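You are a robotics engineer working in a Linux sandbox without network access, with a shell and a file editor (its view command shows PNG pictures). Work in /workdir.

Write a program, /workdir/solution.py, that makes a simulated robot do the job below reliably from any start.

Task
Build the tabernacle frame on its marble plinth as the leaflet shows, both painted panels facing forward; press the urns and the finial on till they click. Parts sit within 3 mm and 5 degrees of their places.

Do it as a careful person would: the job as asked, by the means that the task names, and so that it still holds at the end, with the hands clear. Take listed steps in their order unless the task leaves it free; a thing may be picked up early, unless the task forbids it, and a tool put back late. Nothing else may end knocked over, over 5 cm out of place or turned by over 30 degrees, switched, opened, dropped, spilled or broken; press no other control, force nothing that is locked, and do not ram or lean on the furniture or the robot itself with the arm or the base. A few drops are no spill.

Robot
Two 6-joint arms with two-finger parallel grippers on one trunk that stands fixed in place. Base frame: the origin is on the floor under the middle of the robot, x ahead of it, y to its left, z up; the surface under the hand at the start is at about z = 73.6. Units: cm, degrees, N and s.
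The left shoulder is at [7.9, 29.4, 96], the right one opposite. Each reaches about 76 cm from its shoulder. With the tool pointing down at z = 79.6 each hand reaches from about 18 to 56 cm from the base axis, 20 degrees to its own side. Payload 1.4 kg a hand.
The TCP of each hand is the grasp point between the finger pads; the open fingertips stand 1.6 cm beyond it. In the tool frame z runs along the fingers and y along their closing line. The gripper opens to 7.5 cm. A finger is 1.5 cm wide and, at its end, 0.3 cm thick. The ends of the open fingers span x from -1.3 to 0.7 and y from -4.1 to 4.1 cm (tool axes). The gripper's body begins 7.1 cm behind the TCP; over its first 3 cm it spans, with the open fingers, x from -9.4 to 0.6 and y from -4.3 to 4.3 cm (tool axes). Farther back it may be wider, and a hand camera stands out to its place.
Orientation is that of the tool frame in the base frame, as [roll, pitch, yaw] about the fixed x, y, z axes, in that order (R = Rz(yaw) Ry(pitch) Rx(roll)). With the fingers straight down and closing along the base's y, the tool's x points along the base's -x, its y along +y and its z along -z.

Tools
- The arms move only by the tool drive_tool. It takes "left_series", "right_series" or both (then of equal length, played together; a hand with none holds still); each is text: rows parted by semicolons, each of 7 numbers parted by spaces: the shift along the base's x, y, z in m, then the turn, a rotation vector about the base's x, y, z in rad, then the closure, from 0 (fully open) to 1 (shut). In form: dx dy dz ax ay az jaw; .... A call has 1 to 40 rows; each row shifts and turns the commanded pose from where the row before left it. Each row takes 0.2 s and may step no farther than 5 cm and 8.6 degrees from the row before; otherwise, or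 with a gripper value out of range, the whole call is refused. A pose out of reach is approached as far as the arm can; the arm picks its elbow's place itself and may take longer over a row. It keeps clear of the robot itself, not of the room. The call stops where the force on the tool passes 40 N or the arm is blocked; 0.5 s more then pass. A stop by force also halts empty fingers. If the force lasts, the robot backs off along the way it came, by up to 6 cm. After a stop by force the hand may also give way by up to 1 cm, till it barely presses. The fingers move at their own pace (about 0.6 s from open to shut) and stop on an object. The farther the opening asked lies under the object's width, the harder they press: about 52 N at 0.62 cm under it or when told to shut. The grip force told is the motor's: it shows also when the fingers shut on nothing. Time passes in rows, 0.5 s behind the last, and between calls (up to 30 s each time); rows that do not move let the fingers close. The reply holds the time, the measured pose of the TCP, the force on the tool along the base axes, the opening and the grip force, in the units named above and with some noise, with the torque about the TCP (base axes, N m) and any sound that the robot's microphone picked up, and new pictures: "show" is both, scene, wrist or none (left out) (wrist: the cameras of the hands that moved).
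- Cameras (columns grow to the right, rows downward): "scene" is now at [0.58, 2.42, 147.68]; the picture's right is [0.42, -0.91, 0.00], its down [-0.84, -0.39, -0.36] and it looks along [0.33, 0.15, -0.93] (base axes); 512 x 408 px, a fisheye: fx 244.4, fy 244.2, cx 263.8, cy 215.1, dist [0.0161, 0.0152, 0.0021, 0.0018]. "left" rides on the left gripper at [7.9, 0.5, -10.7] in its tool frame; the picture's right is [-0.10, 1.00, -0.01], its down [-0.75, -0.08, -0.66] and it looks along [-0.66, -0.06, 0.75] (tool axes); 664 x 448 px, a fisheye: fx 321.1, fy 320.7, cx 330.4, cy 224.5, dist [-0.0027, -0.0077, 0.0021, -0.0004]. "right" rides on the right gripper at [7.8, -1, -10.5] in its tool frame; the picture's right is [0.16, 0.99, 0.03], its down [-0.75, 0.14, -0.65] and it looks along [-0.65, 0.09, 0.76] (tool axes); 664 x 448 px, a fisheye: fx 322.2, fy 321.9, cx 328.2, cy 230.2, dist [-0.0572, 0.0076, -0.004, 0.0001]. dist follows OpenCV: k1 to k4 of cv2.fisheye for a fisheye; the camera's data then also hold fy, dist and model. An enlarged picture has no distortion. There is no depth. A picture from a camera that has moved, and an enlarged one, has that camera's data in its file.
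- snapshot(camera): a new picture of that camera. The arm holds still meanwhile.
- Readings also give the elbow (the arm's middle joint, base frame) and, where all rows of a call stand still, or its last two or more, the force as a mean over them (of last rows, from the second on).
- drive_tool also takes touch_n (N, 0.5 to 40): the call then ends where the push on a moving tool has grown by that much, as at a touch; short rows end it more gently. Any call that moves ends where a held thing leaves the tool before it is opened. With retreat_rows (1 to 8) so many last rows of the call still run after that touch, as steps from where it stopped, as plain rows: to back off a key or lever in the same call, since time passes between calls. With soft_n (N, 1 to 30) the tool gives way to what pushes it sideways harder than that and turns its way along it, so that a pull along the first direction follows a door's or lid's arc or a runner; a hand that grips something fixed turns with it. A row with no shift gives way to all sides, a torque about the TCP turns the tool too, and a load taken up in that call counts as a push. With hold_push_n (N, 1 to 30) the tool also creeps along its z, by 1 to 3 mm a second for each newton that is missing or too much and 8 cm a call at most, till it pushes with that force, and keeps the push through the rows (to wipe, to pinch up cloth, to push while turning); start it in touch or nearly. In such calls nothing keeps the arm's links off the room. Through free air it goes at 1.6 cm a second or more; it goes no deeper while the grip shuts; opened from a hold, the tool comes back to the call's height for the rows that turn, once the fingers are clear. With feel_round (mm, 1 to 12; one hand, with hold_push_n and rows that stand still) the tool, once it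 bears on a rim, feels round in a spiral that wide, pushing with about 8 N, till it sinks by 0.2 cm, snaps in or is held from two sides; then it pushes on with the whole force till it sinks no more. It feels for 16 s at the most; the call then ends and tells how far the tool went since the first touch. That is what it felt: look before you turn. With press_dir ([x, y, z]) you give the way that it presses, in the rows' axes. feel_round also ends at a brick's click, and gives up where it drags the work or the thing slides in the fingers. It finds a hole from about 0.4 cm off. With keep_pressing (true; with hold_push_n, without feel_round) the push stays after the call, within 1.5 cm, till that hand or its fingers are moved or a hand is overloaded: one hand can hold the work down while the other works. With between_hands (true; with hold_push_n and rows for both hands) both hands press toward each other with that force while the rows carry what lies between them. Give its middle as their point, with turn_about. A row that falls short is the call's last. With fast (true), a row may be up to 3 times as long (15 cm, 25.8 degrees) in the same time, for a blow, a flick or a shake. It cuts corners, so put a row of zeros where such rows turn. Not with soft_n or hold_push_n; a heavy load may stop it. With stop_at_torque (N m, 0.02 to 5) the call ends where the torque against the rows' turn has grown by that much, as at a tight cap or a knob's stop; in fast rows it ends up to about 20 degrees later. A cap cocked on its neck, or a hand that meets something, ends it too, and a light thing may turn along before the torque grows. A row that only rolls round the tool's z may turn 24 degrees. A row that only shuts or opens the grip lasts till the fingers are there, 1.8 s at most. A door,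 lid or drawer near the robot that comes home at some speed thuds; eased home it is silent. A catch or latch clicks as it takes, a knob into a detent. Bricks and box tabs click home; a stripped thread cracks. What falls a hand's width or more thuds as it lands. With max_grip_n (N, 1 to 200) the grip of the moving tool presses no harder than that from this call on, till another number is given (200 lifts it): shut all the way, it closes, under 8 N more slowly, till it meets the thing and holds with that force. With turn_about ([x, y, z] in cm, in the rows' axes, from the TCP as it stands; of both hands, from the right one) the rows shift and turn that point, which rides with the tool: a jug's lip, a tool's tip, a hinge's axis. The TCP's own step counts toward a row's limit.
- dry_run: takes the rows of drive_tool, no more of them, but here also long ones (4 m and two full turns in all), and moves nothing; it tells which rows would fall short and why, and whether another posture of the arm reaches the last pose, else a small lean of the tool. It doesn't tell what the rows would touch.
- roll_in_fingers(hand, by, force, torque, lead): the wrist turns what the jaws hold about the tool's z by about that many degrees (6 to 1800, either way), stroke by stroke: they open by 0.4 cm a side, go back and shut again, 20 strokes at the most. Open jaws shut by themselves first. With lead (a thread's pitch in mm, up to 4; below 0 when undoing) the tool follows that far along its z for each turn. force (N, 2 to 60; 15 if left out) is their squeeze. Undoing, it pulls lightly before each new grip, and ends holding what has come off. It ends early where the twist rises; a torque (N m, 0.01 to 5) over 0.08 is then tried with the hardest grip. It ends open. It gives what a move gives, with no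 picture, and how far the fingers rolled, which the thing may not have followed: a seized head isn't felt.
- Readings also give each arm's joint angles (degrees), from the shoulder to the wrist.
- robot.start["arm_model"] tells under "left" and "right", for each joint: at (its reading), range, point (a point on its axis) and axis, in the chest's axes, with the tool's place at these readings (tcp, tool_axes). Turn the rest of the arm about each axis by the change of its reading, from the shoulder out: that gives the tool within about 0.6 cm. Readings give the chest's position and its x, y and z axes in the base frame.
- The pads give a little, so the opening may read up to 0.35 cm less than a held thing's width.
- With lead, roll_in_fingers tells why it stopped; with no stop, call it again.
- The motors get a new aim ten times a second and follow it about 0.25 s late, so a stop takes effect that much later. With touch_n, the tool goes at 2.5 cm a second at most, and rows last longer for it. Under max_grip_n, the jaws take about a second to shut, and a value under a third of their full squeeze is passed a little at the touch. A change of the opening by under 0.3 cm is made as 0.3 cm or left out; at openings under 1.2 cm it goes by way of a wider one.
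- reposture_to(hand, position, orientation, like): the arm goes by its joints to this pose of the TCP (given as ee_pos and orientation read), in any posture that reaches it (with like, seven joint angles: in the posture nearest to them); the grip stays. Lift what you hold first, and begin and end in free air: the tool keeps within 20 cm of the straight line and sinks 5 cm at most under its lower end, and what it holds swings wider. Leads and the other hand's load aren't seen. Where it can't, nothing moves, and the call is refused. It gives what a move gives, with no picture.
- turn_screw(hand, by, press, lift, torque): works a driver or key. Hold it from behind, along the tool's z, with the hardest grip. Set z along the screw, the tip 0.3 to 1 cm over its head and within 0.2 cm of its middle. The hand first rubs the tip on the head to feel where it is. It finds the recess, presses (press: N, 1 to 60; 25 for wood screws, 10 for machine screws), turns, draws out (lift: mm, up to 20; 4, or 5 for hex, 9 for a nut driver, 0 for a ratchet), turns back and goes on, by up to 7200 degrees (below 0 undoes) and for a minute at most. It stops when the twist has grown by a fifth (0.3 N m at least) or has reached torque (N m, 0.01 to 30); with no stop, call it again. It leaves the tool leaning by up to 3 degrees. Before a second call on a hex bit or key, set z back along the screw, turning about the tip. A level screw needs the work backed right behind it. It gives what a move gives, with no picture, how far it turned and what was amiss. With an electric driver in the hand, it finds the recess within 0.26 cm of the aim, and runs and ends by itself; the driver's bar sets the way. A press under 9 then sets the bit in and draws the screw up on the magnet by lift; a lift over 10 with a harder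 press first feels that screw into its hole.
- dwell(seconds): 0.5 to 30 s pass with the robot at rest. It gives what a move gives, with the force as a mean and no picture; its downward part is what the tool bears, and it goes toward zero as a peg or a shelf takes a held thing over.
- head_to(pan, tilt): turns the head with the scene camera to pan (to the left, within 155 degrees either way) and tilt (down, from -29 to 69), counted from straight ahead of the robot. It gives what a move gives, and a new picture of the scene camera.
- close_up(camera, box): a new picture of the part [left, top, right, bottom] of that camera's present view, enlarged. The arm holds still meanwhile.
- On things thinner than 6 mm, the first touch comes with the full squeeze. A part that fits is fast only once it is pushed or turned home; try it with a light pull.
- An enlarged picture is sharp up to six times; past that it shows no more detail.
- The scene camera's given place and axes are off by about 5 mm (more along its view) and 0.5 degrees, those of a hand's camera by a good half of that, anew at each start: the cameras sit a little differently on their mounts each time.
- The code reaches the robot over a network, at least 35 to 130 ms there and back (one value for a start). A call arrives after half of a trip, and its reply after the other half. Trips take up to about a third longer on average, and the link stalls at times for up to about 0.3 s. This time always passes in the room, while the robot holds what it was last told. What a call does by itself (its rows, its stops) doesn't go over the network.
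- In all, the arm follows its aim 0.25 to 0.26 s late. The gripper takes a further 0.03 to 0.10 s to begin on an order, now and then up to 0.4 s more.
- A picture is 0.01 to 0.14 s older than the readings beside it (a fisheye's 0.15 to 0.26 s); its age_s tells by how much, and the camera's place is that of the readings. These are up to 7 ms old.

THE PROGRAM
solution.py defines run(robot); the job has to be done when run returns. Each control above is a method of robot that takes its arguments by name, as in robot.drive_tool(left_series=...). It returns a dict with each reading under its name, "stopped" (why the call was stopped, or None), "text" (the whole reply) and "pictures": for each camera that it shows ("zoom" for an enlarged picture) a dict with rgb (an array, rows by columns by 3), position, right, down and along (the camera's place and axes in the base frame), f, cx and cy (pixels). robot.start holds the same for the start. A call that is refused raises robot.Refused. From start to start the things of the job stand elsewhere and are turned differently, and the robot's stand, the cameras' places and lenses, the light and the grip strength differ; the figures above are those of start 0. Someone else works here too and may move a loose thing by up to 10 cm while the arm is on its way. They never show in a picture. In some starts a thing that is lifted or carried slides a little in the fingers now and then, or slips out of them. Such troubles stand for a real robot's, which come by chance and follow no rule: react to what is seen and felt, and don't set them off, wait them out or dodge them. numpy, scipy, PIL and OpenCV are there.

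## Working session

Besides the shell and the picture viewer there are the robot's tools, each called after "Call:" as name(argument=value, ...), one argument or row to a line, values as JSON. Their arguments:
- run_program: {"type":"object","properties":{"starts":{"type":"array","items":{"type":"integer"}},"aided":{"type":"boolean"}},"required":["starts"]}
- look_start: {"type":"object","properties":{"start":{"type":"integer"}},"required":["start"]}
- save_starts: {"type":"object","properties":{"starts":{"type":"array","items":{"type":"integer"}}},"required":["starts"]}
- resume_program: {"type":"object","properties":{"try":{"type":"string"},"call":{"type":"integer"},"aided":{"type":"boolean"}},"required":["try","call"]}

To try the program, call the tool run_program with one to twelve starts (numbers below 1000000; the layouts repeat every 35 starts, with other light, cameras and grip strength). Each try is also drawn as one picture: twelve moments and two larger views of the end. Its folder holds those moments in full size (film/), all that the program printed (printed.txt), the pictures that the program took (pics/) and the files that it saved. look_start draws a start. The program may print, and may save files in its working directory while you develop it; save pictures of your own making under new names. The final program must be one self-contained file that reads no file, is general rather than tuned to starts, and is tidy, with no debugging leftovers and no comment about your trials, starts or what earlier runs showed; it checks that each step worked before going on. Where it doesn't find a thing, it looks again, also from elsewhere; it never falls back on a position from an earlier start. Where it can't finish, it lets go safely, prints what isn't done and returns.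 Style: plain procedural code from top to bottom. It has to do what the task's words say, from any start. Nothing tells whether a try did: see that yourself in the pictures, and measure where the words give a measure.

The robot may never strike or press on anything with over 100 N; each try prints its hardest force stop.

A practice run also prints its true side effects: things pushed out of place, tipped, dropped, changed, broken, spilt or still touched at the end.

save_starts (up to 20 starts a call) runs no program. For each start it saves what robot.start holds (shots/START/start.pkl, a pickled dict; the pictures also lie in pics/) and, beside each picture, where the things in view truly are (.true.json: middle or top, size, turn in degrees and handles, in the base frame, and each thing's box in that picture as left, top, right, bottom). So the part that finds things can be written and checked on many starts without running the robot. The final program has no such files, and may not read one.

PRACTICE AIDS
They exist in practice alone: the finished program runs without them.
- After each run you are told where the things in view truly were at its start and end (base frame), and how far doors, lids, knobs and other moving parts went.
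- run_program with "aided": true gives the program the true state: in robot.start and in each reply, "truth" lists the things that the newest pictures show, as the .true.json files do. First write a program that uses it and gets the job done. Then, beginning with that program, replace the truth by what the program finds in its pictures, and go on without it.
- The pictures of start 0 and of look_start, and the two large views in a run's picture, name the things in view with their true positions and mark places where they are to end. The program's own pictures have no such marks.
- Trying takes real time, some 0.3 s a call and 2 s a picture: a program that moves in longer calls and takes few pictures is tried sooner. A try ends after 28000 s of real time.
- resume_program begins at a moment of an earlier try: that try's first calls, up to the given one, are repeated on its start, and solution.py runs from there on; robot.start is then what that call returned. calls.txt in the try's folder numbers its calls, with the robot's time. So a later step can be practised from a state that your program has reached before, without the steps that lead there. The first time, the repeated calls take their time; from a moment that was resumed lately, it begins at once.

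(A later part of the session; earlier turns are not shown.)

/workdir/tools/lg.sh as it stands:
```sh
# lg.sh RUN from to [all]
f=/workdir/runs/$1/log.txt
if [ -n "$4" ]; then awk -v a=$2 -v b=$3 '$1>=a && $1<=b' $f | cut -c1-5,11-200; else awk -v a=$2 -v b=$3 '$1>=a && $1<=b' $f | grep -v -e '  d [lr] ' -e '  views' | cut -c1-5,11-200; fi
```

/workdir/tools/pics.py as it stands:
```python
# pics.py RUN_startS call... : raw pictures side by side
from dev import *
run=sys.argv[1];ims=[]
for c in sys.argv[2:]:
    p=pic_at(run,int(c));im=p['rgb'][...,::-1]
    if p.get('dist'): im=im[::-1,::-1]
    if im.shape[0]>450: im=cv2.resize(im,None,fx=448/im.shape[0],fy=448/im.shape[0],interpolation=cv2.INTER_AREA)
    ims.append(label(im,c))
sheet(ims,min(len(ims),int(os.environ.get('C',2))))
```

Call:
run_program(
  starts=[73,97,93,101,96,85,90,76],
)

```text
start 73: the program ran to its end; ended at 1419 s after 749 calls; force stops 0; side effects: none; picture: runs/041_start73/film.png
truly, at the start (base frame, cm): marble plinth middle [48.9, -3.2, 76.4], turned 67.0 degrees; blue pedestal middle [34.5, -9.4, 77.3], turned 120.0 degrees; column base middle [60.6, -15.7, 76.1], turned -152.0 degrees; red column middle [53.9, -25.8, 80.5], turned 53.0 degrees; column capital middle [51.2, -19.7, 75.7], turned 94.0 degrees; blue pedestal middle [34.2, -21.1, 77.3], turned -168.0 degrees; column base middle [38.7, -21.7, 76.1], turned -82.0 degrees; red column middle [57.6, -30.9, 80.5], turned 50.0 degrees; column capital middle [36.6, -35.0, 75.7], turned 173.0 degrees; blue apron panel middle [61.4, 0.9, 76.6], turned 93.0 degrees; gilt sill middle [36.9, 34.2, 75.5], turned 98.0 degrees; landscape panel middle [63.0, -29.7, 81.2], turned 136.0 degrees; blue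 frieze middle [44.6, 28.3, 76.9], turned 105.0 degrees; gilt cornice middle [51.6, 28.4, 75.7], turned -72.0 degrees; gilt pediment middle [63.6, 27.4, 77.0], turned 67.0 degrees; gilt urn middle [36.1, -1.9, 76.0], turned -79.0 degrees
truly, at the end (base frame, cm): marble plinth middle [48.9, -3.2, 76.4], turned 67.0 degrees; blue pedestal middle [51.8, 3.5, 79.2], turned 157.0 degrees; column base middle [46.1, -9.7, 82.0], turned -131.0 degrees; red column middle [51.8, 3.5, 88.0], turned 83.0 degrees; column capital middle [51.9, 3.5, 91.9], turned 157.0 degrees; column base middle [51.8, 3.5, 82.0], turned -96.0 degrees; red column middle [46.1, -9.7, 88.0], turned 81.0 degrees; gilt sill middle [49.0, -3.1, 80.3], turned -113.0 degrees; landscape panel middle [49.0, -3.2, 86.4], turned -113.0 degrees; blue frieze middle [49.0, -3.1, 94.7], turned -113.0 degrees; gilt cornice middle [49.0, -3.0, 95.7], turned 67.0 degrees; gilt pediment middle [49.0, -3.1, 97.9], turned 67.0 degrees; gilt urn middle [45.9, -10.4, 97.5], turned -115.0 degrees; gilt urn middle [52.2, 4.3, 97.5], turned 52.0 degrees; red finial middle [49.0, -3.1, 100.7], turned -112.0 degrees

start 97: the program ran to its end; ended at 1432 s after 736 calls; force stops 0; side effects: none; picture: runs/041_start97/film.png
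truly, at the start (base frame, cm): marble plinth middle [46.9, 13.5, 76.5], turned -71.0 degrees; blue pedestal middle [34.5, 4.3, 77.3], turned 2.0 degrees; column base middle [30.0, 3.4, 75.7], turned -58.0 degrees; red column middle [54.2, -10.2, 80.5], turned 149.0 degrees; column capital middle [38.4, 27.6, 75.7], turned -35.0 degrees; column base middle [31.7, -21.7, 75.8], turned -175.0 degrees; red column middle [52.4, -16.7, 80.5], turned 172.0 degrees; column capital middle [57.1, -29.6, 75.7], turned 152.0 degrees; blue apron panel middle [58.9, 15.0, 76.6], turned 93.0 degrees; gilt sill middle [30.7, 38.3, 75.5], turned 91.0 degrees; landscape panel middle [61.2, -16.1, 81.1], turned -86.0 degrees; blue frieze middle [41.9, 41.1, 76.9], turned 92.0 degrees; gilt cornice middle [51.0, 39.0, 75.8], turned -95.0 degrees; gilt pediment middle [61.6, 49.0, 77.1], turned 92.0 degrees; gilt urn middle [38.4, -25.1, 76.0], turned -19.0 degrees; gilt urn middle [68.3, -15.6, 76.0], turned -91.0 degrees
truly, at the end (base frame, cm): marble plinth middle [46.9, 13.5, 76.5], turned -71.0 degrees; red column middle [44.6, 20.1, 87.8], turned 172.0 degrees; red column middle [49.2, 6.7, 87.8], turned -173.0 degrees; gilt sill middle [46.9, 13.4, 80.2], turned -71.0 degrees; landscape panel middle [46.9, 13.4, 86.2], turned -71.0 degrees; blue frieze middle [46.9, 13.4, 94.4], turned -71.0 degrees; gilt cornice middle [46.9, 13.4, 95.4], turned 108.0 degrees; gilt pediment middle [46.9, 13.3, 97.6], turned -72.0 degrees; gilt urn middle [49.4, 6.0, 97.2], turned -131.0 degrees; gilt urn middle [44.4, 20.8, 97.2], turned 20.0 degrees; red finial middle [46.9, 13.3, 100.3], turned -136.0 degrees

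start 93: the program ran to its end; ended at 726 s after 389 calls; force stops 0; side effects: none; picture: runs/041_start93/film.png
truly, at the start (base frame, cm): marble plinth middle [54.4, 8.0, 76.2], turned -89.0 degrees; blue pedestal middle [50.8, -39.3, 77.1], turned 105.0 degrees; column base middle [43.6, -39.8, 75.9], turned 180.0 degrees; red column middle [58.5, -18.7, 80.3], turned -100.0 degrees; column capital middle [70.2, -34.9, 75.5], turned -133.0 degrees; column base middle [46.1, -1.2, 75.9], turned 169.0 degrees; red column middle [59.7, -26.0, 80.3], turned -95.0 degrees; column capital middle [39.6, 1.6, 75.5], turned 146.0 degrees; blue apron panel middle [66.0, 8.6, 76.4], turned 95.0 degrees; gilt sill middle [57.4, 34.9, 75.3], turned 80.0 degrees; landscape panel middle [69.4, -22.5, 80.9], turned -49.0 degrees; blue frieze middle [47.5, 33.2, 76.6], turned -106.0 degrees; gilt cornice middle [39.5, 34.1, 75.6], turned 85.0 degrees; gilt pediment middle [43.4, 13.4, 76.8], turned 153.0 degrees; gilt urn middle [66.2, -1.9, 75.8], turned -139.0 degrees; gilt urn middle [47.2, -11.1, 75.8], turned -8.0 degrees
truly, at the end (base frame, cm): marble plinth middle [54.4, 8.0, 76.2], turned -89.0 degrees; blue pedestal middle [54.3, 15.1, 79.0], turned -179.0 degrees; column base middle [43.6, -39.8, 75.9], turned 180.0 degrees; red column middle [58.5, -18.7, 80.3], turned -100.0 degrees; column capital middle [70.2, -34.9, 75.5], turned -133.0 degrees; blue pedestal middle [79.0, -25.8, 77.1], turned -2.0 degrees; column base middle [46.1, -1.2, 75.9], turned 169.0 degrees; red column middle [59.7, -26.0, 80.3], turned -95.0 degrees; column capital middle [39.6, 1.6, 75.5], turned 146.0 degrees; blue apron panel middle [54.4, 8.0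, 77.7], turned -89.0 degrees; gilt sill middle [57.4, 34.9, 75.3], turned 80.0 degrees; landscape panel middle [45.1, 20.2, 80.9], turned 60.0 degrees; blue frieze middle [49.0, 39.6, 76.6], turned -105.0 degrees; gilt cornice middle [39.5, 34.1, 75.6], turned 85.0 degrees; gilt pediment middle [43.4, 13.4, 76.8], turned 153.0 degrees; gilt urn middle [66.2, -1.9, 75.8], turned -139.0 degrees

start 101: the program ran to its end; ended at 1740 s after 899 calls; force stops 0; side effects: none; picture: runs/041_start101/film.png
truly, at the start (base frame, cm): marble plinth middle [47.2, 3.5, 76.3], turned -103.0 degrees; blue pedestal middle [34.9, -7.5, 77.2], turned -112.0 degrees; column base middle [63.1, -31.8, 76.0], turned 99.0 degrees; red column middle [49.6, -21.3, 80.5], turned -151.0 degrees; column capital middle [41.1, -13.8, 75.5], turned -5.0 degrees; blue pedestal middle [35.9, -35.2, 77.2], turned 70.0 degrees; column base middle [31.1, 6.6, 76.0], turned 172.0 degrees; red column middle [48.0, -28.7, 80.5], turned 76.0 degrees; column capital middle [49.1, -10.7, 75.5], turned -80.0 degrees; blue apron panel middle [59.4, 4.0, 76.5], turned 87.0 degrees; gilt sill middle [35.7, 38.0, 75.3], turned -81.0 degrees; landscape panel middle [58.2, -28.5, 81.2], turned 87.0 degrees; blue frieze middle [45.4, 33.6, 76.8], turned 92.0 degrees; gilt cornice middle [54.6, 32.8, 75.6], turned 74.0 degrees; gilt pediment middle [68.0, 29.9, 77.0], turned 20.0 degrees; gilt urn middle [24.6, -10.3, 75.0], turned 121.0 degrees
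truly, at the end (base frame, cm): marble plinth middle [47.2, 3.5, 76.3], turned -103.0 degrees; blue pedestal middle [48.9, 10.7, 79.2], turned 76.0 degrees; column base middle [45.6, -3.7, 82.1], turned 123.0 degrees; red column middle [48.9, 10.7, 88.1], turned -99.0 degrees; column capital middle [48.9, 10.7, 92.2], turned 77.0 degrees; column base middle [48.9, 10.7, 82.1], turned 128.0 degrees; red column middle [45.6, -3.7, 88.1], turned 135.0 degrees; gilt sill middle [47.2, 3.5, 80.2], turned -103.0 degrees; landscape panel middle [47.1, 3.4, 86.5], turned -103.0 degrees; blue frieze middle [47.3, 3.4, 95.0], turned 77.0 degrees; gilt cornice middle [47.3, 3.4, 96.0], turned -103.0 degrees; gilt pediment middle [47.3, 3.4, 98.4], turned 77.0 degrees; gilt urn middle [49.1, 11.4, 97.9], turned -73.0 degrees; gilt urn middle [45.4, -4.5, 97.9], turned -118.0 degrees; red finial middle [47.3, 3.4, 101.2], turned 19.0 degrees

start 96: the program ran to its end; ended at 1534 s after 766 calls; force stops 0; side effects: none; picture: runs/041_start96/film.png
truly, at the start (base frame, cm): marble plinth middle [46.1, 19.2, 76.8], turned -83.0 degrees; blue pedestal middle [38.9, 6.8, 77.6], turned -46.0 degrees; column base middle [26.5, -22.1, 76.4], turned -160.0 degrees; red column middle [47.5, -4.3, 80.8], turned 104.0 degrees; column capital middle [36.6, 18.4, 76.0], turned 173.0 degrees; blue pedestal middle [42.6, 3.0, 77.6], turned 46.0 degrees; red column middle [46.6, -10.5, 80.8], turned 39.0 degrees; column capital middle [41.1, -22.0, 76.0], turned 167.0 degrees; blue apron panel middle [57.9, 19.1, 76.9], turned 85.0 degrees; gilt sill middle [55.3, 45.7, 75.8], turned -96.0 degrees; landscape panel middle [55.5, -11.9, 81.4], turned 85.0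 degrees; blue frieze middle [44.4, 46.1, 77.2], turned 82.0 degrees; gilt cornice middle [38.4, 51.9, 76.1], turned 87.0 degrees; gilt pediment middle [61.8, 47.8, 77.4], turned -110.0 degrees; gilt urn middle [51.5, -9.7, 76.4], turned 137.0 degrees; gilt urn middle [50.4, 6.1, 76.4], turned 103.0 degrees
truly, at the end (base frame, cm): marble plinth middle [46.1, 19.2, 76.8], turned -83.0 degrees; red column middle [45.4, 26.2, 88.1], turned -177.0 degrees; red column middle [46.9, 12.1, 88.1], turned 66.0 degrees; gilt sill middle [46.1, 19.2, 80.5], turned 96.0 degrees; landscape panel middle [46.1, 19.2, 86.5], turned -84.0 degrees; blue frieze middle [46.2, 19.1, 94.7], turned -84.0 degrees; gilt cornice middle [46.2, 19.1, 95.7], turned 96.0 degrees; gilt pediment middle [46.2, 19.1, 97.9], turned 96.0 degrees; gilt urn middle [47.1, 11.3, 97.5], turned -152.0 degrees; gilt urn middle [45.3, 26.9, 97.5], turned 126.0 degrees; red finial middle [46.2, 19.1, 100.6], turned 172.0 degrees

start 85: the program ran to its end; ended at 546 s after 275 calls; force stops 0; side effects: none; picture: runs/041_start85/film.png
truly, at the start (base frame, cm): marble plinth middle [43.2, 15.2, 76.3], turned -31.0 degrees; blue pedestal middle [39.8, -12.2, 77.1], turned -176.0 degrees; column base middle [60.6, -3.2, 75.9], turned -53.0 degrees; red column middle [56.3, -14.4, 80.3], turned 113.0 degrees; column capital middle [62.2, -31.2, 75.5], turned -178.0 degrees; blue pedestal middle [48.6, 1.9, 77.1], turned -66.0 degrees; column base middle [41.3, -0.7, 75.9], turned -46.0 degrees; red column middle [54.3, -23.1, 80.3], turned 119.0 degrees; column capital middle [34.8, -34.0, 75.5], turned 138.0 degrees; blue apron panel middle [63.3, 9.6, 76.4], turned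 90.0 degrees; gilt sill middle [58.6, 34.8, 75.3], turned 108.0 degrees; landscape panel middle [63.0, -22.6, 80.9], turned 156.0 degrees; blue frieze middle [49.2, 34.7, 76.7], turned 100.0 degrees; gilt cornice middle [38.4, 46.9, 75.6], turned -73.0 degrees; gilt pediment middle [70.6, 38.1, 76.9], turned -151.0 degrees; gilt urn middle [35.8, -17.2, 75.9], turned -13.0 degrees
truly, at the end (base frame, cm): marble plinth middle [43.2, 15.2, 76.3], turned -31.0 degrees; blue pedestal middle [39.8, -12.2, 77.1], turned -176.0 degrees; column base middle [60.6, -3.2, 75.9], turned -53.0 degrees; red column middle [56.3, -14.4, 80.3], turned 113.0 degrees; column capital middle [62.2, -31.2, 75.5], turned -178.0 degrees; blue pedestal middle [48.6, 1.9, 77.1], turned -66.0 degrees; column base middle [41.3, -0.7, 75.9], turned -46.0 degrees; red column middle [54.3, -23.1, 80.3], turned 119.0 degrees; column capital middle [34.8, -34.0, 75.5], turned 138.0 degrees; blue apron panel middle [63.2, 8.3, 76.9], turned 92.0 degrees; gilt sill middle [58.6, 34.8, 75.3], turned 108.0 degrees; landscape panel middle [63.0, -22.6, 80.9], turned 156.0 degrees; blue frieze middle [49.2, 34.7, 76.7], turned 100.0 degrees; gilt cornice middle [38.4, 46.9, 75.6], turned -73.0 degrees; gilt pediment middle [70.6, 38.1, 76.9], turned -151.0 degrees; gilt urn middle [35.8, -17.2, 75.9], turned -13.0 degrees

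start 90: the program ran to its end; ended at 1523 s after 808 calls; force stops 0; side effects: none; picture: runs/041_start90/film.png
truly, at the start (base frame, cm): marble plinth middle [45.4, 15.0, 75.6], turned -2.0 degrees; blue pedestal middle [55.6, -33.3, 76.5], turned 71.0 degrees; column base middle [32.5, 1.7, 75.0], turned -11.0 degrees; red column middle [52.3, -13.5, 79.6], turned -124.0 degrees; blue pedestal middle [44.5, -33.0, 76.5], turned 21.0 degrees; column base middle [32.7, -35.0, 75.3], turned 15.0 degrees; red column middle [52.1, -19.7, 79.6], turned 139.0 degrees; column capital middle [37.4, -11.7, 74.9], turned 93.0 degrees; blue apron panel middle [61.7, 10.4, 75.8], turned 87.0 degrees; gilt sill middle [36.9, 41.1, 74.7], turned -104.0 degrees; landscape panel middle [61.8, -20.2, 80.2], turned -144.0 degrees; blue frieze middle [50.8, 36.4, 76.0], turned 81.0 degrees; gilt cornice middle [59.8, 42.7, 75.0], turned -89.0 degrees; gilt urn middle [28.4, -21.4, 74.4], turned 158.0 degrees; gilt urn middle [57.9, -9.1, 75.2], turned -24.0 degrees; red finial middle [60.1, 2.8, 75.1], turned 108.0 degrees
truly, at the end (base frame, cm): marble plinth middle [45.4, 15.0, 75.6], turned -2.0 degrees; red column middle [38.5, 15.3, 86.9], turned 130.0 degrees; gilt sill middle [45.5, 14.9, 79.4], turned 177.0 degrees; landscape panel middle [45.5, 14.9, 85.3], turned -3.0 degrees; gilt cornice middle [45.5, 15.0, 94.4], turned 177.0 degrees; gilt pediment middle [45.5, 15.0, 96.6], turned -3.0 degrees; gilt urn middle [53.3, 14.6, 96.1], turned 129.0 degrees; gilt urn middle [37.8, 15.3, 96.1], turned -153.0 degrees; red finial middle [45.5, 15.0, 99.3], turned 118.0 degrees

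start 76: the program ran to its end; ended at 1340 s after 725 calls; force stops 0; side effects: none; picture: runs/041_start76/film.png
truly, at the start (base frame, cm): marble plinth middle [44.6, 10.3, 76.7], turned 132.0 degrees; blue pedestal middle [57.0, 2.3, 77.5], turned -100.0 degrees; column base middle [44.4, -24.7, 76.3], turned 178.0 degrees; red column middle [53.5, -12.4, 80.7], turned 75.0 degrees; column capital middle [35.3, -6.1, 75.9], turned -16.0 degrees; blue pedestal middle [61.4, -6.8, 77.5], turned 21.0 degrees; column base middle [39.6, -34.6, 76.3], turned 3.0 degrees; red column middle [54.2, -21.7, 80.7], turned -101.0 degrees; column capital middle [37.6, -10.2, 75.9], turned -63.0 degrees; blue apron panel middle [61.8, 14.3, 76.8], turned 91.0 degrees; gilt sill middle [36.8, 40.9, 75.7], turned 95.0 degrees; landscape panel middle [65.0, -15.1, 81.4], turned 27.0 degrees; blue frieze middle [45.4, 40.8, 77.1], turned 90.0 degrees; gilt cornice middle [54.6, 42.0, 76.0], turned 89.0 degrees; gilt pediment middle [63.7, 52.7, 77.3], turned -93.0 degrees; gilt urn middle [34.2, -1.2, 76.3], turned -78.0 degrees
truly, at the end (base frame, cm): marble plinth middle [44.6, 10.3, 76.7], turned 132.0 degrees; column base middle [39.8, 15.6, 82.2], turned -132.0 degrees; red column middle [39.9, 15.6, 88.2], turned 107.0 degrees; column base middle [49.5, 4.9, 82.2], turned 50.0 degrees; red column middle [49.5, 4.9, 88.2], turned -74.0 degrees; gilt sill middle [44.6, 10.3, 80.5], turned -48.0 degrees; landscape panel middle [44.6, 10.3, 86.6], turned -48.0 degrees; blue frieze middle [44.7, 10.2, 94.9], turned -48.0 degrees; gilt cornice middle [44.7, 10.2, 95.9], turned -48.0 degrees; gilt pediment middle [44.8, 10.2, 98.1], turned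 132.0 degrees; gilt urn middle [39.4, 16.2, 97.7], turned 84.0 degrees; gilt urn middle [50.0, 4.3, 97.7], turned -76.0 degrees; red finial middle [44.8, 10.2, 100.9], turned -152.0 degrees
```

```bash
cd /workdir; python tools/sum.py 041; cat runs/041_start85/printed.txt | uniq -c| head -30; cat runs/041_start93/printed.txt | uniq -c | head -30
```

```text
041_start101: {12 miss base} {50 miss base} {52 miss } +apron/r apron/l(101 m0.98 s0.3) pedes/l pedes/r sill/l
   [198 Setback: the left arm was stopped in row 12 (left hand): the held thing left the tool; the commanded pose i] {213 miss } +capit/r +capit/r +corni/l {259 miss } sill/l {261 miss }
   [261 Setback: no hand can bring the sill to its seat] {271 miss } sill/l
   [279 Setback: the left arm was stopped in row 7 (left hand): the held thing left the tool; the commanded pose is] {294 miss } sill/l base/l +lands/r base/r colum/r colum/r lands/r(477 m0.97 s2.2)
   [483 Setback: the landscape did not come along] {493 miss } lands/r capit/l***** capit/r {572 miss } capit/r +friez/l friez/r +corni/l corni/r pedim/lp finia/l~~ <778 snap> P12 urn/l <825 snap> P9 urn/r***~ <884 snap> P12 {899 miss }
   [899 The frame is built.] 
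  END 899 2120s open []
041_start73: {12 miss } +apron/l apron/r pedes/r~~ pedes/r +sill/l sill/r~ base/r base/r colum/r colum/r lands/r capit/r capit/r +friez/l friez/r +corni/l corni/r pedim/lp finia/r~ <637 snap> P18 urn/r <678 snap> P15 urn/r** <734 snap> P18 {749 miss }
   [749 The frame is built.] 
  END 749 1791s open []
041_start76: {12 miss finial} {50 miss finial} {52 miss } apron/l pedes/l {98 miss } pedes/l pedes/rp~ sill/l base/r base/r colum/r colum/r +lands/r lands/l capit/l capit/l* friez/l corni/l pedim/l~*~ +finia/r finia/r*** <622 snap> P9 urn/l <667 snap> P15 urn/r <710 snap> P9 {725 miss }
   [725 The frame is built.] 
  END 725 1776s open []
041_start85: {12 miss } +apron/l
   [60 Setback: the left arm was stopped in row 4 (left hand): the held thing left the tool; the commanded pose is] {75 miss } +apron/l
   [109 Setback: the left hand is held up] {119 miss }
   [121 Setback: the painted side of the apron is not clear] {131 miss } +apron/l
   [167 Setback: the left hand is held up] {177 miss }
   [179 Setback: the painted side of the apron is not clear] {189 miss } +apron/l {194 miss } +apron/l {199 miss }
   [201 Setback: the painted side of the apron is not clear] {211 miss } +apron/r {216 miss } +apron/l {222 miss }
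   [224 Setback: the painted side of the apron is not clear] {234 miss }
   [236 Setback: the painted side of the apron is not clear] {246 miss } +apron/l
   [269 Setback: the left arm was stopped in row 4 (left hand): the held thing left the tool; the commanded pose is]
   [275 Not done: the apron is not in place; the pedestal is not in place; the pedestal is not in place; the sill i] 
  END 275  483s open [('apron', 0, 1.4, 0.6), ('pedestal', -7.5, 2, 1.2), ('pedestal', 7.5, 2, 1.2), ('si
041_start90: {12 miss capital} {48 miss capital} {50 miss } +apron/l(84 m0.92 s0.7) apron/l pedes/r pedes/rp~*~*~*~*~~ sill/l base/r base/l colum/r colum/l +lands/r lands/l capit/l +capit/r capit/l friez/l* corni/lp pedim/l(615 m0.94 s0.5)**~ +finia/r finia/l <707 snap> P18 urn/l <747 snap> P15 urn/r <793 snap> P12 {808 miss }
   [808 The frame is built.] 
  END 808 1907s open []
041_start93: {12 miss pedestal} {50 miss pedestal} {52 miss } +apron/l apron/l pedes/rp~~~ +lands/r pedes/rp
   [198 Setback: the right arm cannot reach that far] {209 miss } pedes/rp
   [216 Setback: the right arm cannot reach that far] {227 miss } pedes/rp
   [235 Setback: the right arm cannot reach that far] {245 miss } pedes/rp
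   [249 Setback: the right arm cannot reach that far] {259 miss } pedes/rp
   [264 Setback: the right arm cannot reach that far] {274 miss } pedes/rp
   [280 Setback: the fingers missed the pedestal] {295 miss } pedes/rp
   [302 Setback: the fingers missed the pedestal] {317 miss } pedes/rp
   [323 Setback: the fingers missed the pedestal] {338 miss } pedes/rp
   [345 Setback: the fingers missed the pedestal] {360 miss } pedes/rp
   [366 Setback: the fingers missed the pedestal] {381 miss } pedes/rp
   [388 Setback: the right arm cannot reach that far]
   [389 Not done: the pedestal is not in place; the sill is not in place; the base is not in place; the base is not] 
  END 389  671s open [('pedestal', 7.5, 2, 1.2), ('sill', 0, 5, 2), ('base', -7.5, 6.2, 0.8), ('base', 7.
041_start96: {12 miss base} {51 miss base} {53 miss } apron/l pedes/l pedes/l(140 m0.97 s0.6)~*~*~*~*~~ sill/l base/l base/rp
   [254 Setback: the right arm cannot reach that far] {264 miss } base/rp(275 m0.79 s0.3)~ colum/l colum/l +lands/r(378 m0.89 s0.3)(381 m0.98 s0.5) lands/l****~ capit/l capit/r friez/l corni/l pedim/l finia/l <642 snap> P9 +urn/r urn/l <710 snap> P15 urn/r <751 snap> P12 {766 miss }
   [766 The frame is built.] 
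  END 766 1900s open []
041_start97: {12 miss urn} {51 miss urn} {53 miss } apron/l(76 m0.99 s0.3) pedes/l pedes/rp {123 miss } pedes/rp {125 miss } pedes/rp sill/l base/l base/l colum/l colum/r lands/l(325 m0.97 s0.4)
   [326 Setback: the grip on the landscape no longer suits its seat] {351 miss } lands/l* capit/l capit/r friez/l corni/l pedim/l(537 m0.72 s0.7)(541 m0.97 s0.7) finia/r** <602 snap> P9 +urn/r urn/l <676 snap> P18 urn/r <721 snap> P18 {736 miss }
   [736 The frame is built.] 
  END 736 1760s open []
```

```bash
cd /workdir/tools && bash lg.sh 041_start85 12 125 | cut -c1-220; sed -n 30,62p ../runs/041_start85/calls.txt | cut -c1-150
```

```text
  12    find 13 [('pedestal', 0.84, 0), ('urn', 0.82, 86), ('urn', 0.81, 86), ('pedestal', 0.81, 0), ('base', 0.72, 0), ('base', 0.62, 0)] missing []
  12    look left [33. 20. 84. 76. 90. 33.] m0.83 d0.38 a2.65
  14    look left [ 34.  22. 111.  27. 122.  20.] m0.88 d0.32 a0.91
  16    look left [ 12.  13.  99.  52.  88. -78.] m0.84 d0.25 a0.68
  18    look left [-27.  47.  80.  75.  36. -92.] m0.83 d0.44 a0.44
  20    look left [-34.  15. 134.  -3.  48.  26.] m0.90 d0.30 a0.22
  22    look left [ 21.  37. 143. -68.  39.  87.] m0.82 d0.27 a0.48
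  25    look left [  31.   12.  161.  -53.   86. -103.] m0.84 d0.16 a0.28
  26    look right [-36.   5. 103.  72.  91. -36.] m0.65 d1.10 a2.18
  28    look right [14. 23. 95. 44. 90. 23.] m0.83 d0.18 a1.32
  30    look right [ 11.   3. 148. -18.  87.  46.] m0.83 d0.29 a0.27
  33    look right [ 52.  46.  78.  74. 141. -13.] m0.82 d0.29 a0.48
  35    look right [  51.   36.  102.  -21.   84. -103.] m0.86 d0.73 a0.67
  37    look right [-28.  12. 153. -20.  32. -91.] m0.67 d0.18 a0.11
  39    look right [ 58.  49.  86. -19.  90. 100.] m0.86 d0.13 a0.20
  40  dump apron
  42    look right [ 50.  48.  75.  16. 124.  38.] m0.84 d0.20 a0.44
  43  == apron 38 left False w0.8 tilt 41 40
  45    look left [  3.  72.  45.  46.  50. 101.] m0.88 d0.17 a0.11
  47    look left [  5.  76.  46.  39.  51. 107.] m0.94 d0.16 a0.18
  51      draw 1.5 [0.02 0.01 0.05] 1.37
  52      draw 2.0 [ 0.02 -0.06  0.08] 1.37
  53      draw 2.5 [ 0.02 -0.02  0.11] 1.37
  54      draw 3.0 [ 0.03 -0.07  0.17] 1.37
  55      draw 3.5 [ 0.04 -0.06  0.2 ] 1.33
  56      draw 4.0 [ 0.03 -0.11  0.51] 1.33
  57      draw 4.5 [ 0.07 -0.12  0.55] 1.37
  58      draw 5.0 [ 0.09 -0.17  0.77] 1.33
  59      draw 5.5 [ 0.1  -0.27  1.1 ] 1.33
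  60     ! stopped in row 4 (left hand): the held thing left the tool; the commanded pose is now the measured one ['stopped in row 4 (left hand): the held thing left the tool; the commanded pose 
  60  >> Setback: the left arm was stopped in row 4 (left hand): the held thing left the tool; the commanded pose is now the measured one
  75    find ['apron'] [('apron', 0.87, 0)] missing []
  75  dump apron
  77    look left [ 21.  26. 136. -43.  90.  48.] m0.86 d0.06 a0.10
  77  == apron 41 left False w0.8 tilt 31 30
  80    look left [  7.  70.  44.  49.  60. 105.] m0.95 d0.21 a0.17
  85    look left [  9.  75.  43.  44.  62. 109.] m0.95 d0.17 a0.15
  88      draw 1.5 [ 0.07 -0.01  0.1 ] 1.37
  89      draw 2.0 [0.08 0.01 0.12] 1.37
  90      draw 2.5 [ 0.07 -0.03  0.14] 1.37
  91      draw 3.0 [ 0.07 -0.03  0.14] 1.37
  92      draw 3.5 [ 0.09 -0.03  0.19] 1.37
  93      draw 4.0 [ 0.08 -0.04  0.23] 1.33
  94      draw 4.5 [ 0.09 -0.04  0.28] 1.33
  95      draw 5.0 [ 0.11 -0.07  0.41] 1.33
  96      draw 5.5 [ 0.09 -0.07  0.4 ] 1.33
  97      draw 6.0 [ 0.07 -0.06  0.54] 1.33
  98      draw 6.5 [ 0.41 -0.64  1.91] 1.0
  99      draw 7.0 [ 0.4  -0.61  1.95] 1.0
 100      draw 7.5 [ 0.42 -0.58  2.14] 1.0
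 101      draw 8.0 [ 0.44 -0.59  2.34] 1.0
 102      draw 8.5 [ 0.44 -0.59  2.48] 1.0
 109  >> Setback: the left hand is held up
 119    find ['apron'] [('apron', 0.8, 0)] missing []
 119  dump apron
 121    look left [ 21.  27. 134. -41.  90.  48.] m0.83 d0.03 a0.08
 121  >> Setback: the painted side of the apron is not clear
30 80.2 s snapshot
31 89.2 s drive_tool
32 90.0 s drive_tool
33 90.0 s snapshot
34 97.2 s drive_tool
35 97.3 s snapshot
36 104.8 s drive_tool
37 104.8 s snapshot
38 114.8 s drive_tool
39 114.8 s snapshot
40 121.5 s drive_tool
41 128.2 s drive_tool
42 128.2 s snapshot
43 137.2 s drive_tool
44 145.4 s drive_tool
45 145.4 s snapshot
46 147.7 s drive_tool
47 147.8 s snapshot
48 149.3 s drive_tool
49 150.7 s drive_tool
50 152.8 s drive_tool
51 154.2 s drive_tool
52 155.5 s drive_tool
53 156.9 s drive_tool
54 158.2 s drive_tool
55 159.6 s drive_tool
56 160.9 s drive_tool
57 162.2 s drive_tool
58 163.6 s drive_tool
59 164.9 s drive_tool
60 167.2 s drive_tool
61 168.5 s drive_tool
62 169.9 s drive_tool
```

```bash
cd /workdir/tools && python pics.py 041_start85 45 47 85 121 && python sum.py 040 | head -30; python slants.py 040 041 2>&1 | tail -20
```

```text
040_start20: {12 miss capital} {50 miss capital} {52 miss } +apron/l(80 m0.96 s0.5) apron/l
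   [125 Not done: the pedestal is not in place; the pedestal is not in place; the sill is not in place; the base is] 
  END 125  293s open [('pedestal', -7.5, 2, 1.2), ('pedestal', 7.5, 2, 1.2), ('sill', 0, 5, 2), ('base',
040_start38: {12 miss } +apron/l(59 m0.96 s0.5) apron/r
   [98 Not done: the pedestal is not in place; the pedestal is not in place; the sill is not in place; the base is] 
  END 98  261s open [('pedestal', -7.5, 2, 1.2), ('pedestal', 7.5, 2, 1.2), ('sill', 0, 5, 2), ('base',
040_start41: {12 miss finial} {49 miss finial} {51 miss } apron/l(73 m0.93 s0.4)
   [95 Not done: the pedestal is not in place; the pedestal is not in place; the sill is not in place; the base is] 
  END 95  252s open [('pedestal', -7.5, 2, 1.2), ('pedestal', 7.5, 2, 1.2), ('sill', 0, 5, 2), ('base',
040_start48: {12 miss } apron/l(64 m0.95 s0.3)***~
   [103 Not done: the pedestal is not in place; the pedestal is not in place; the sill is not in place; the base is] 
  END 103  276s open [('pedestal', -7.5, 2, 1.2), ('pedestal', 7.5, 2, 1.2), ('sill', 0, 5, 2), ('base',
040_start50: {12 miss } +apron/l
   [51 Setback: the left hand is held up] {62 miss } +apron/l apron/l~
   [129 Not done: the pedestal is not in place; the pedestal is not in place; the sill is not in place; the base is] 
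  END 129  296s open [('pedestal', -7.5, 2, 1.2), ('pedestal', 7.5, 2, 1.2), ('sill', 0, 5, 2), ('base',
040_start55: {12 miss capital} {51 miss capital} {53 miss } +apron/l
   [80 Setback: the left hand is held up](85 m0.92 s0.8) {106 miss } +apron/l apron/l
   [164 Not done: the pedestal is not in place; the pedestal is not in place; the sill is not in place; the base is] 
  END 164  376s open [('pedestal', -7.5, 2, 1.2), ('pedestal', 7.5, 2, 1.2), ('sill', 0, 5, 2), ('base',
040_start58: {12 miss pedestal} {51 miss pedestal} {53 miss } +apron/l(79 m0.89 s0.4) apron/l
   [127 Not done: the pedestal is not in place; the pedestal is not in place; the sill is not in place; the base is] 
  END 127  307s open [('pedestal', -7.5, 2, 1.2), ('pedestal', 7.5, 2, 1.2), ('sill', 0, 5, 2), ('base',
040_start66: {12 miss base} {49 miss base} {51 miss } +apron/r apron/l(93 m0.96 s0.3)**
   [127 Not done: the pedestal is not in place; the pedestal is not in place; the sill is not in place; the base is] 
  END 127  301s open [('pedestal', -7.5, 2, 1.2), ('pedestal', 7.5, 2, 1.2), ('sill', 0, 5, 2), ('base',
040_start20 apron lean  7 yaw  9 [0.2 2.7] slope 51 -1.09/-0. -1.43/-0. -1.79/-2. -2.14/-2. -2.49/-3. -2.81/-3. -3.01/-2. -3.39/-3. -3.68/-4. -4.01/-3.
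040_start38 apron lean  3 yaw  4 [1.2 3.1] slope 51 -1.19/-1. -1.59/-1. -1.96/-2. -2.22/-3. -2.23/-2. -0.58/1. m0.96 w0.68
040_start41 apron lean 10 yaw  0 [-0.   3.8] slope 10 -0.87/1. -1.18/-0. -1.54/-1. -1.79/-1. -2.12/-2. -2.42/-3. -2.75/-2. -1.27/-1. -0.14/-0. m0.93 w0.7
040_start50 apron lean  7 yaw  9 [0.8 3.5] slope 31 the wup
040_start50 apron lean  7 yaw  9 [4.8 3.9] slope 31 -1.17/-1. -1.52/-1. -1.88/-1. -2.27/-2. -2.63/-2. -3./-2. -3.37/-3. -3.75/-4. -4.15/-3. -4.47/-4. -4.67/-4. -4.77/-7.
040_start55 apron lean  7 yaw  9 [0.3 2.5] slope 51 -1./-2. -1.39/-1. -1.73/-1. -2.11/-2. -2.23/-2. -1.54/-0. -1.87/2. -2.17/-0. -2.5/-2.
040_start58 apron lean  7 yaw  9 [0.5 2.9] slope 51 -1.24/-0. -1.66/-2. -2.04/-2. -2.55/-1. -2.84/-3. -2.28/-1. -2.61/-1. -3.09/0. -3.48/-2. -3.8/-3. -4.35/-2.
041_start73 apron lean  3 yaw  4 [0.9 3.1] slope 50 -1.21/-0. -1.62/-2. -1.95/-2. -2.4/-3. -2.77/-2. -3.2/-3. -3.42/-3. -3.76/-4. -4.07/-4. -4.3/-4. -0.56/-1.
041_start76 apron lean 10 yaw  0 [0.1 3.4] slope 10 -0.88/-0. -1.18/-1. -1.37/-0. -1.67/-1. -1.72/-2. -1.59/0. -1.45/-0. -0.48/-1. m0.98 w0.69
041_start85 apron lean  6 yaw  9 [1.  3.3] slope 41 -1.2/-0. -1.59/-1. -1.98/-2. -2.35/-3. -2.74/-2. -2.86/-3. -3.25/-2. -3.46/-3. -3.55/-3. in wone']
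041_start85 apron lean  7 yaw  9 [0.2 2.6] slope 31 -1.13/-0. -1.52/-1. -1.91/-2. -2.33/-3. -2.7/-2. -3.08/-3. -3.46/-5. -3.75/-4. -4.19/-4. -4.48/-3.
041_start85 apron lean  3 yaw  4 [4.5 3.3] slope 30 -1.03/-2. -1.26/-0. -1.07/0. -1.44/0. -1.81/-2. -2.17/-1. -2.52/-3. -2.9/-2. -3.2/-2.
041_start90 apron lean  7 yaw  9 [0.3 2.5] slope 51 -1.09/-1. -1.43/-4. -1.84/-2. -2./-2. -2.25/-2. -1.83/-0. -2.13/-1. -2.51/-3. -2.76/-5.
041_start93 apron lean  7 yaw  9 [1.1 3.1] slope 52 -1.18/-3. -1.68/-0. -2.08/-1. -2.31/-2. -2.7/-1. -2.21/-0. -2.62/-0. -3.06/-1. -3.44/-2. -3.88/-3. -4.2/-2.
041_start96 apron lean  3 yaw  5 [0.4 3.2] slope 11 -0.69/-0. -1./-0. -0.93/-1. -1.04/-1. -1.04/-1. -0.59/-0. -0.65/0. -0.21/-0. -0.37/-1. -0.68/-1.
```

View /workdir/v/a.png

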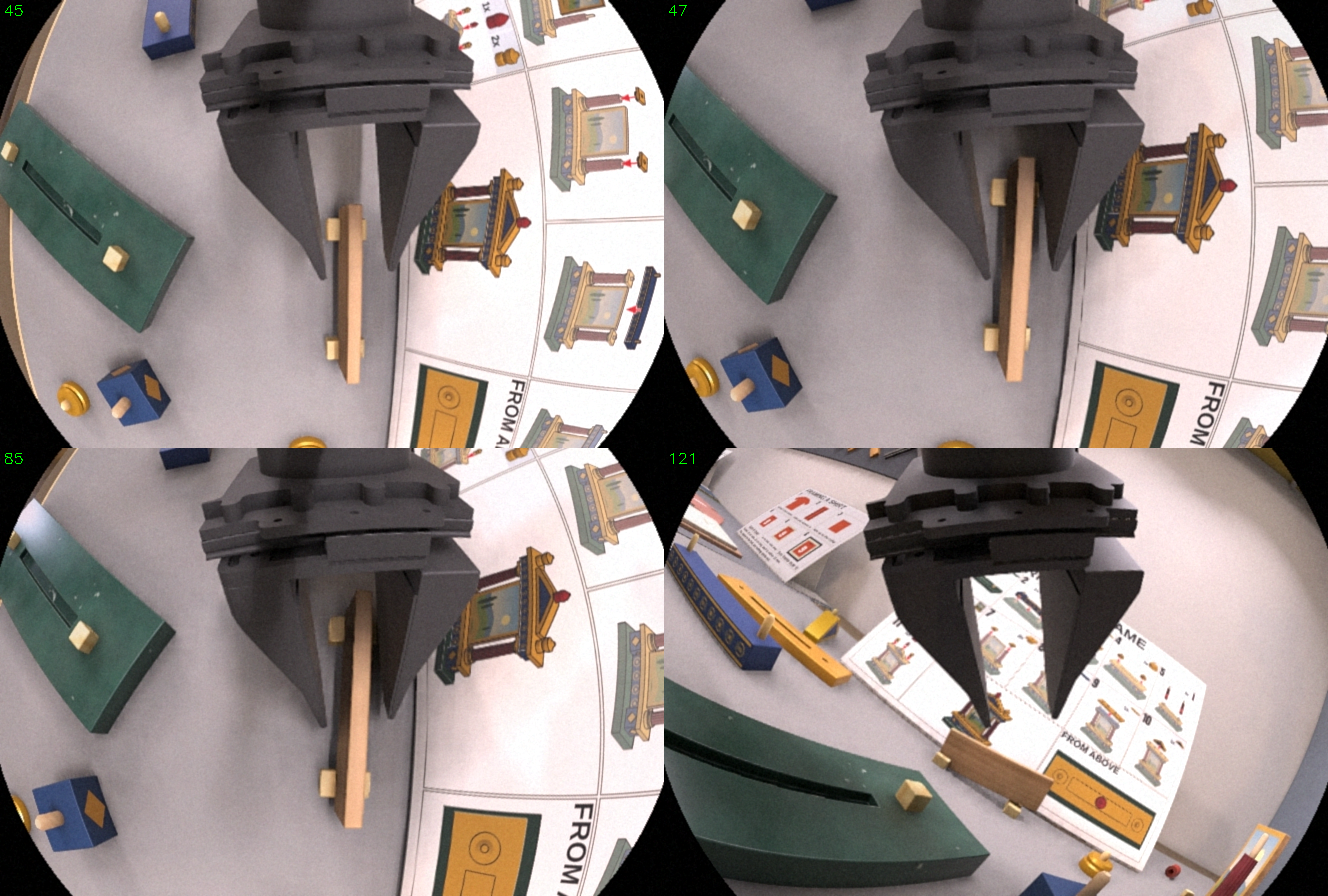

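```bash
cd /workdir && cat src/62_body.py | head -50; cat tools/slants.py
```

```text
# ---------------------------------------------------------------- clearance
# The arms are covered with balls (x, y, z, radius); the fingers' balls are tight, the others generous.

def beads(a, b, radius, count):
    return table(np.linspace(a, b, count), radius)


def finger_balls():
    rows = []
    for z in (1.52, 1.25, 0.85, 0.35, -0.3, -1.1, -2, -3.2, -4.6, -6):
        low, high, thick = (np.interp(z, FINGER_SECTIONS[:, 0], column) for column in FINGER_SECTIONS.T[1:])
        rows.append(beads((low + thick / 2, thick / 2, z), (high - thick / 2, thick / 2, z), thick / 2, 4))
    return np.vstack(rows)


# Along a finger: z, its range in x, and its thickness.
FINGER_SECTIONS = np.array([(-6, -9.2, 1.1, 3), (-4.8, -8.5, 1.1, 3), (-3.4, -4.4, 1, 2.9), (-2, -3.2, 0.95, 2),
                            (0, -1.6, 0.75, 1.1), (1.7, -0.55, 0.55, 0.3)])
FINGER_SHAPES = {side: shape([piece([np.array([(x, side * y, z) for z, low, high, thick in FINGER_SECTIONS
                                               for x in (low, high) for y in (0, thick)])])]) for side in ENDS}
FINGER = finger_balls()
PALM = np.vstack([beads((-8.2, y, -8), (-0.6, y, -8), 2.1, 4) for y in (-2.8, -0.9, 0.9, 2.8)]
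                 + [beads((-7.4, 0, -11.5), (-4.4, 0, -11.5), 3.7, 2)])
LINK_BALLS = [beads(-5 * Z, 0 * Z, 5.5, 2), beads(4 * Z, 26.4 * Z, 5.2, 6), beads((-5.8, 0, 1.4), 25.2 * Z, 4.4, 7),
              np.vstack([beads((-3, 0, 3.5), (-7.5, 0, 7.4), 4, 3)]), beads(-Z, 2 * Z, 3.9, 2)]


def placed_balls(poses, balls):
    centres = balls[:, :3] @ np.swapaxes(poses[..., :3, :3], -1, -2) + poses[..., None, :3, 3]
    return np.concatenate([centres, np.broadcast_to(balls[:, 3:], centres.shape[:-1] + (1,))], -1)


def hand_balls(arm, opening):
    finger = FINGER + [0, opening / 2, 0, 0]
    camera = moved(arm['mount'], -1.0 * Z)
    return np.vstack([finger, finger * [1, -1, 1, 1], PALM, beads((0, 0, -11.3), camera, 1.1, 6), [[*camera, 2.5]]])


def arm_balls(arm, joints, opening):
    links = true_links(arm, joints)
    return np.concatenate([placed_balls(link, balls) for link, balls in zip(links, LINK_BALLS)]
                          + [placed_balls(links[-1], hand_balls(arm, opening))], -2)


def gaps(balls, things, most):
    """Each ball's distance from the nearest of the things, or the given most if that is less."""
    centres, radii = np.ascontiguousarray(balls.reshape(-1, 4)[:, :3].T), balls[..., 3].ravel()
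    found = np.full(len(radii), float(most))
    low, high = centres - radii - most, centres + radii + most
# slants.py RUN... : slant of each panel pick and how the lift went
from dev import *
for r in sys.argv[1:]:
  for d in sorted(glob.glob('/workdir/runs/%s_start*'%r)):
    if not os.path.exists(d+'/log.txt'): continue
    L=open(d+'/log.txt').read().split('\n')
    for i,l in enumerate(L):
        m=re.search('== (apron|landscape) .* (left|right)',l)
        if not m: continue
        looks=[];out=[];closed=False
        for x in L[i+1:i+30]:
            if ' look ' in x and not closed: looks.append(int(x[:4]))
            if ' F 3 [0. 0. 0.]' in x:
                if closed: closed=2
                else: closed=True
            elif closed is True and ' d ' in x:
                v=re.findall(r'\[([^\]]*)\]',x);out.append('%s/%s'%(v[1].split()[2],v[2].split()[2]))
            if ' held ' in x: out.append(x.split()[4]+' w'+x.split()[-1]);break
            if '>>' in x: out.append(x[11:50]);break
        try: w=load_world(d[len('/workdir/runs/'):]+'/k%04d'%looks[-1])
        except Exception as e: continue
        arm=w['arms'][m[2]=='right'];p=[p for p in w['parts'] if p['kind']==m[1]]
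        if not p: continue
        t=inverse(p[0]['pose'])@tool_pose(arm);y=t[:3,1]
        inrack=min(length(moved(inverse(w['mat']['pose']),p[0]['pose'][:3,3])[:2]/w['scale']-c) for c in ([0,3.03],[32.95,3.52]))<1
        lean,yaw=np.degrees(np.arcsin(abs(y[2]))),np.degrees(np.arcsin(abs(y[0])))
        if inrack and lean>3: print(d[-11:],m[1][:5],'lean %2.0f yaw %2.0f'%(lean,yaw),t[[0,2],3].round(1),'slope %2.0f'%angle(t[:3,2],-Z),*out)
```

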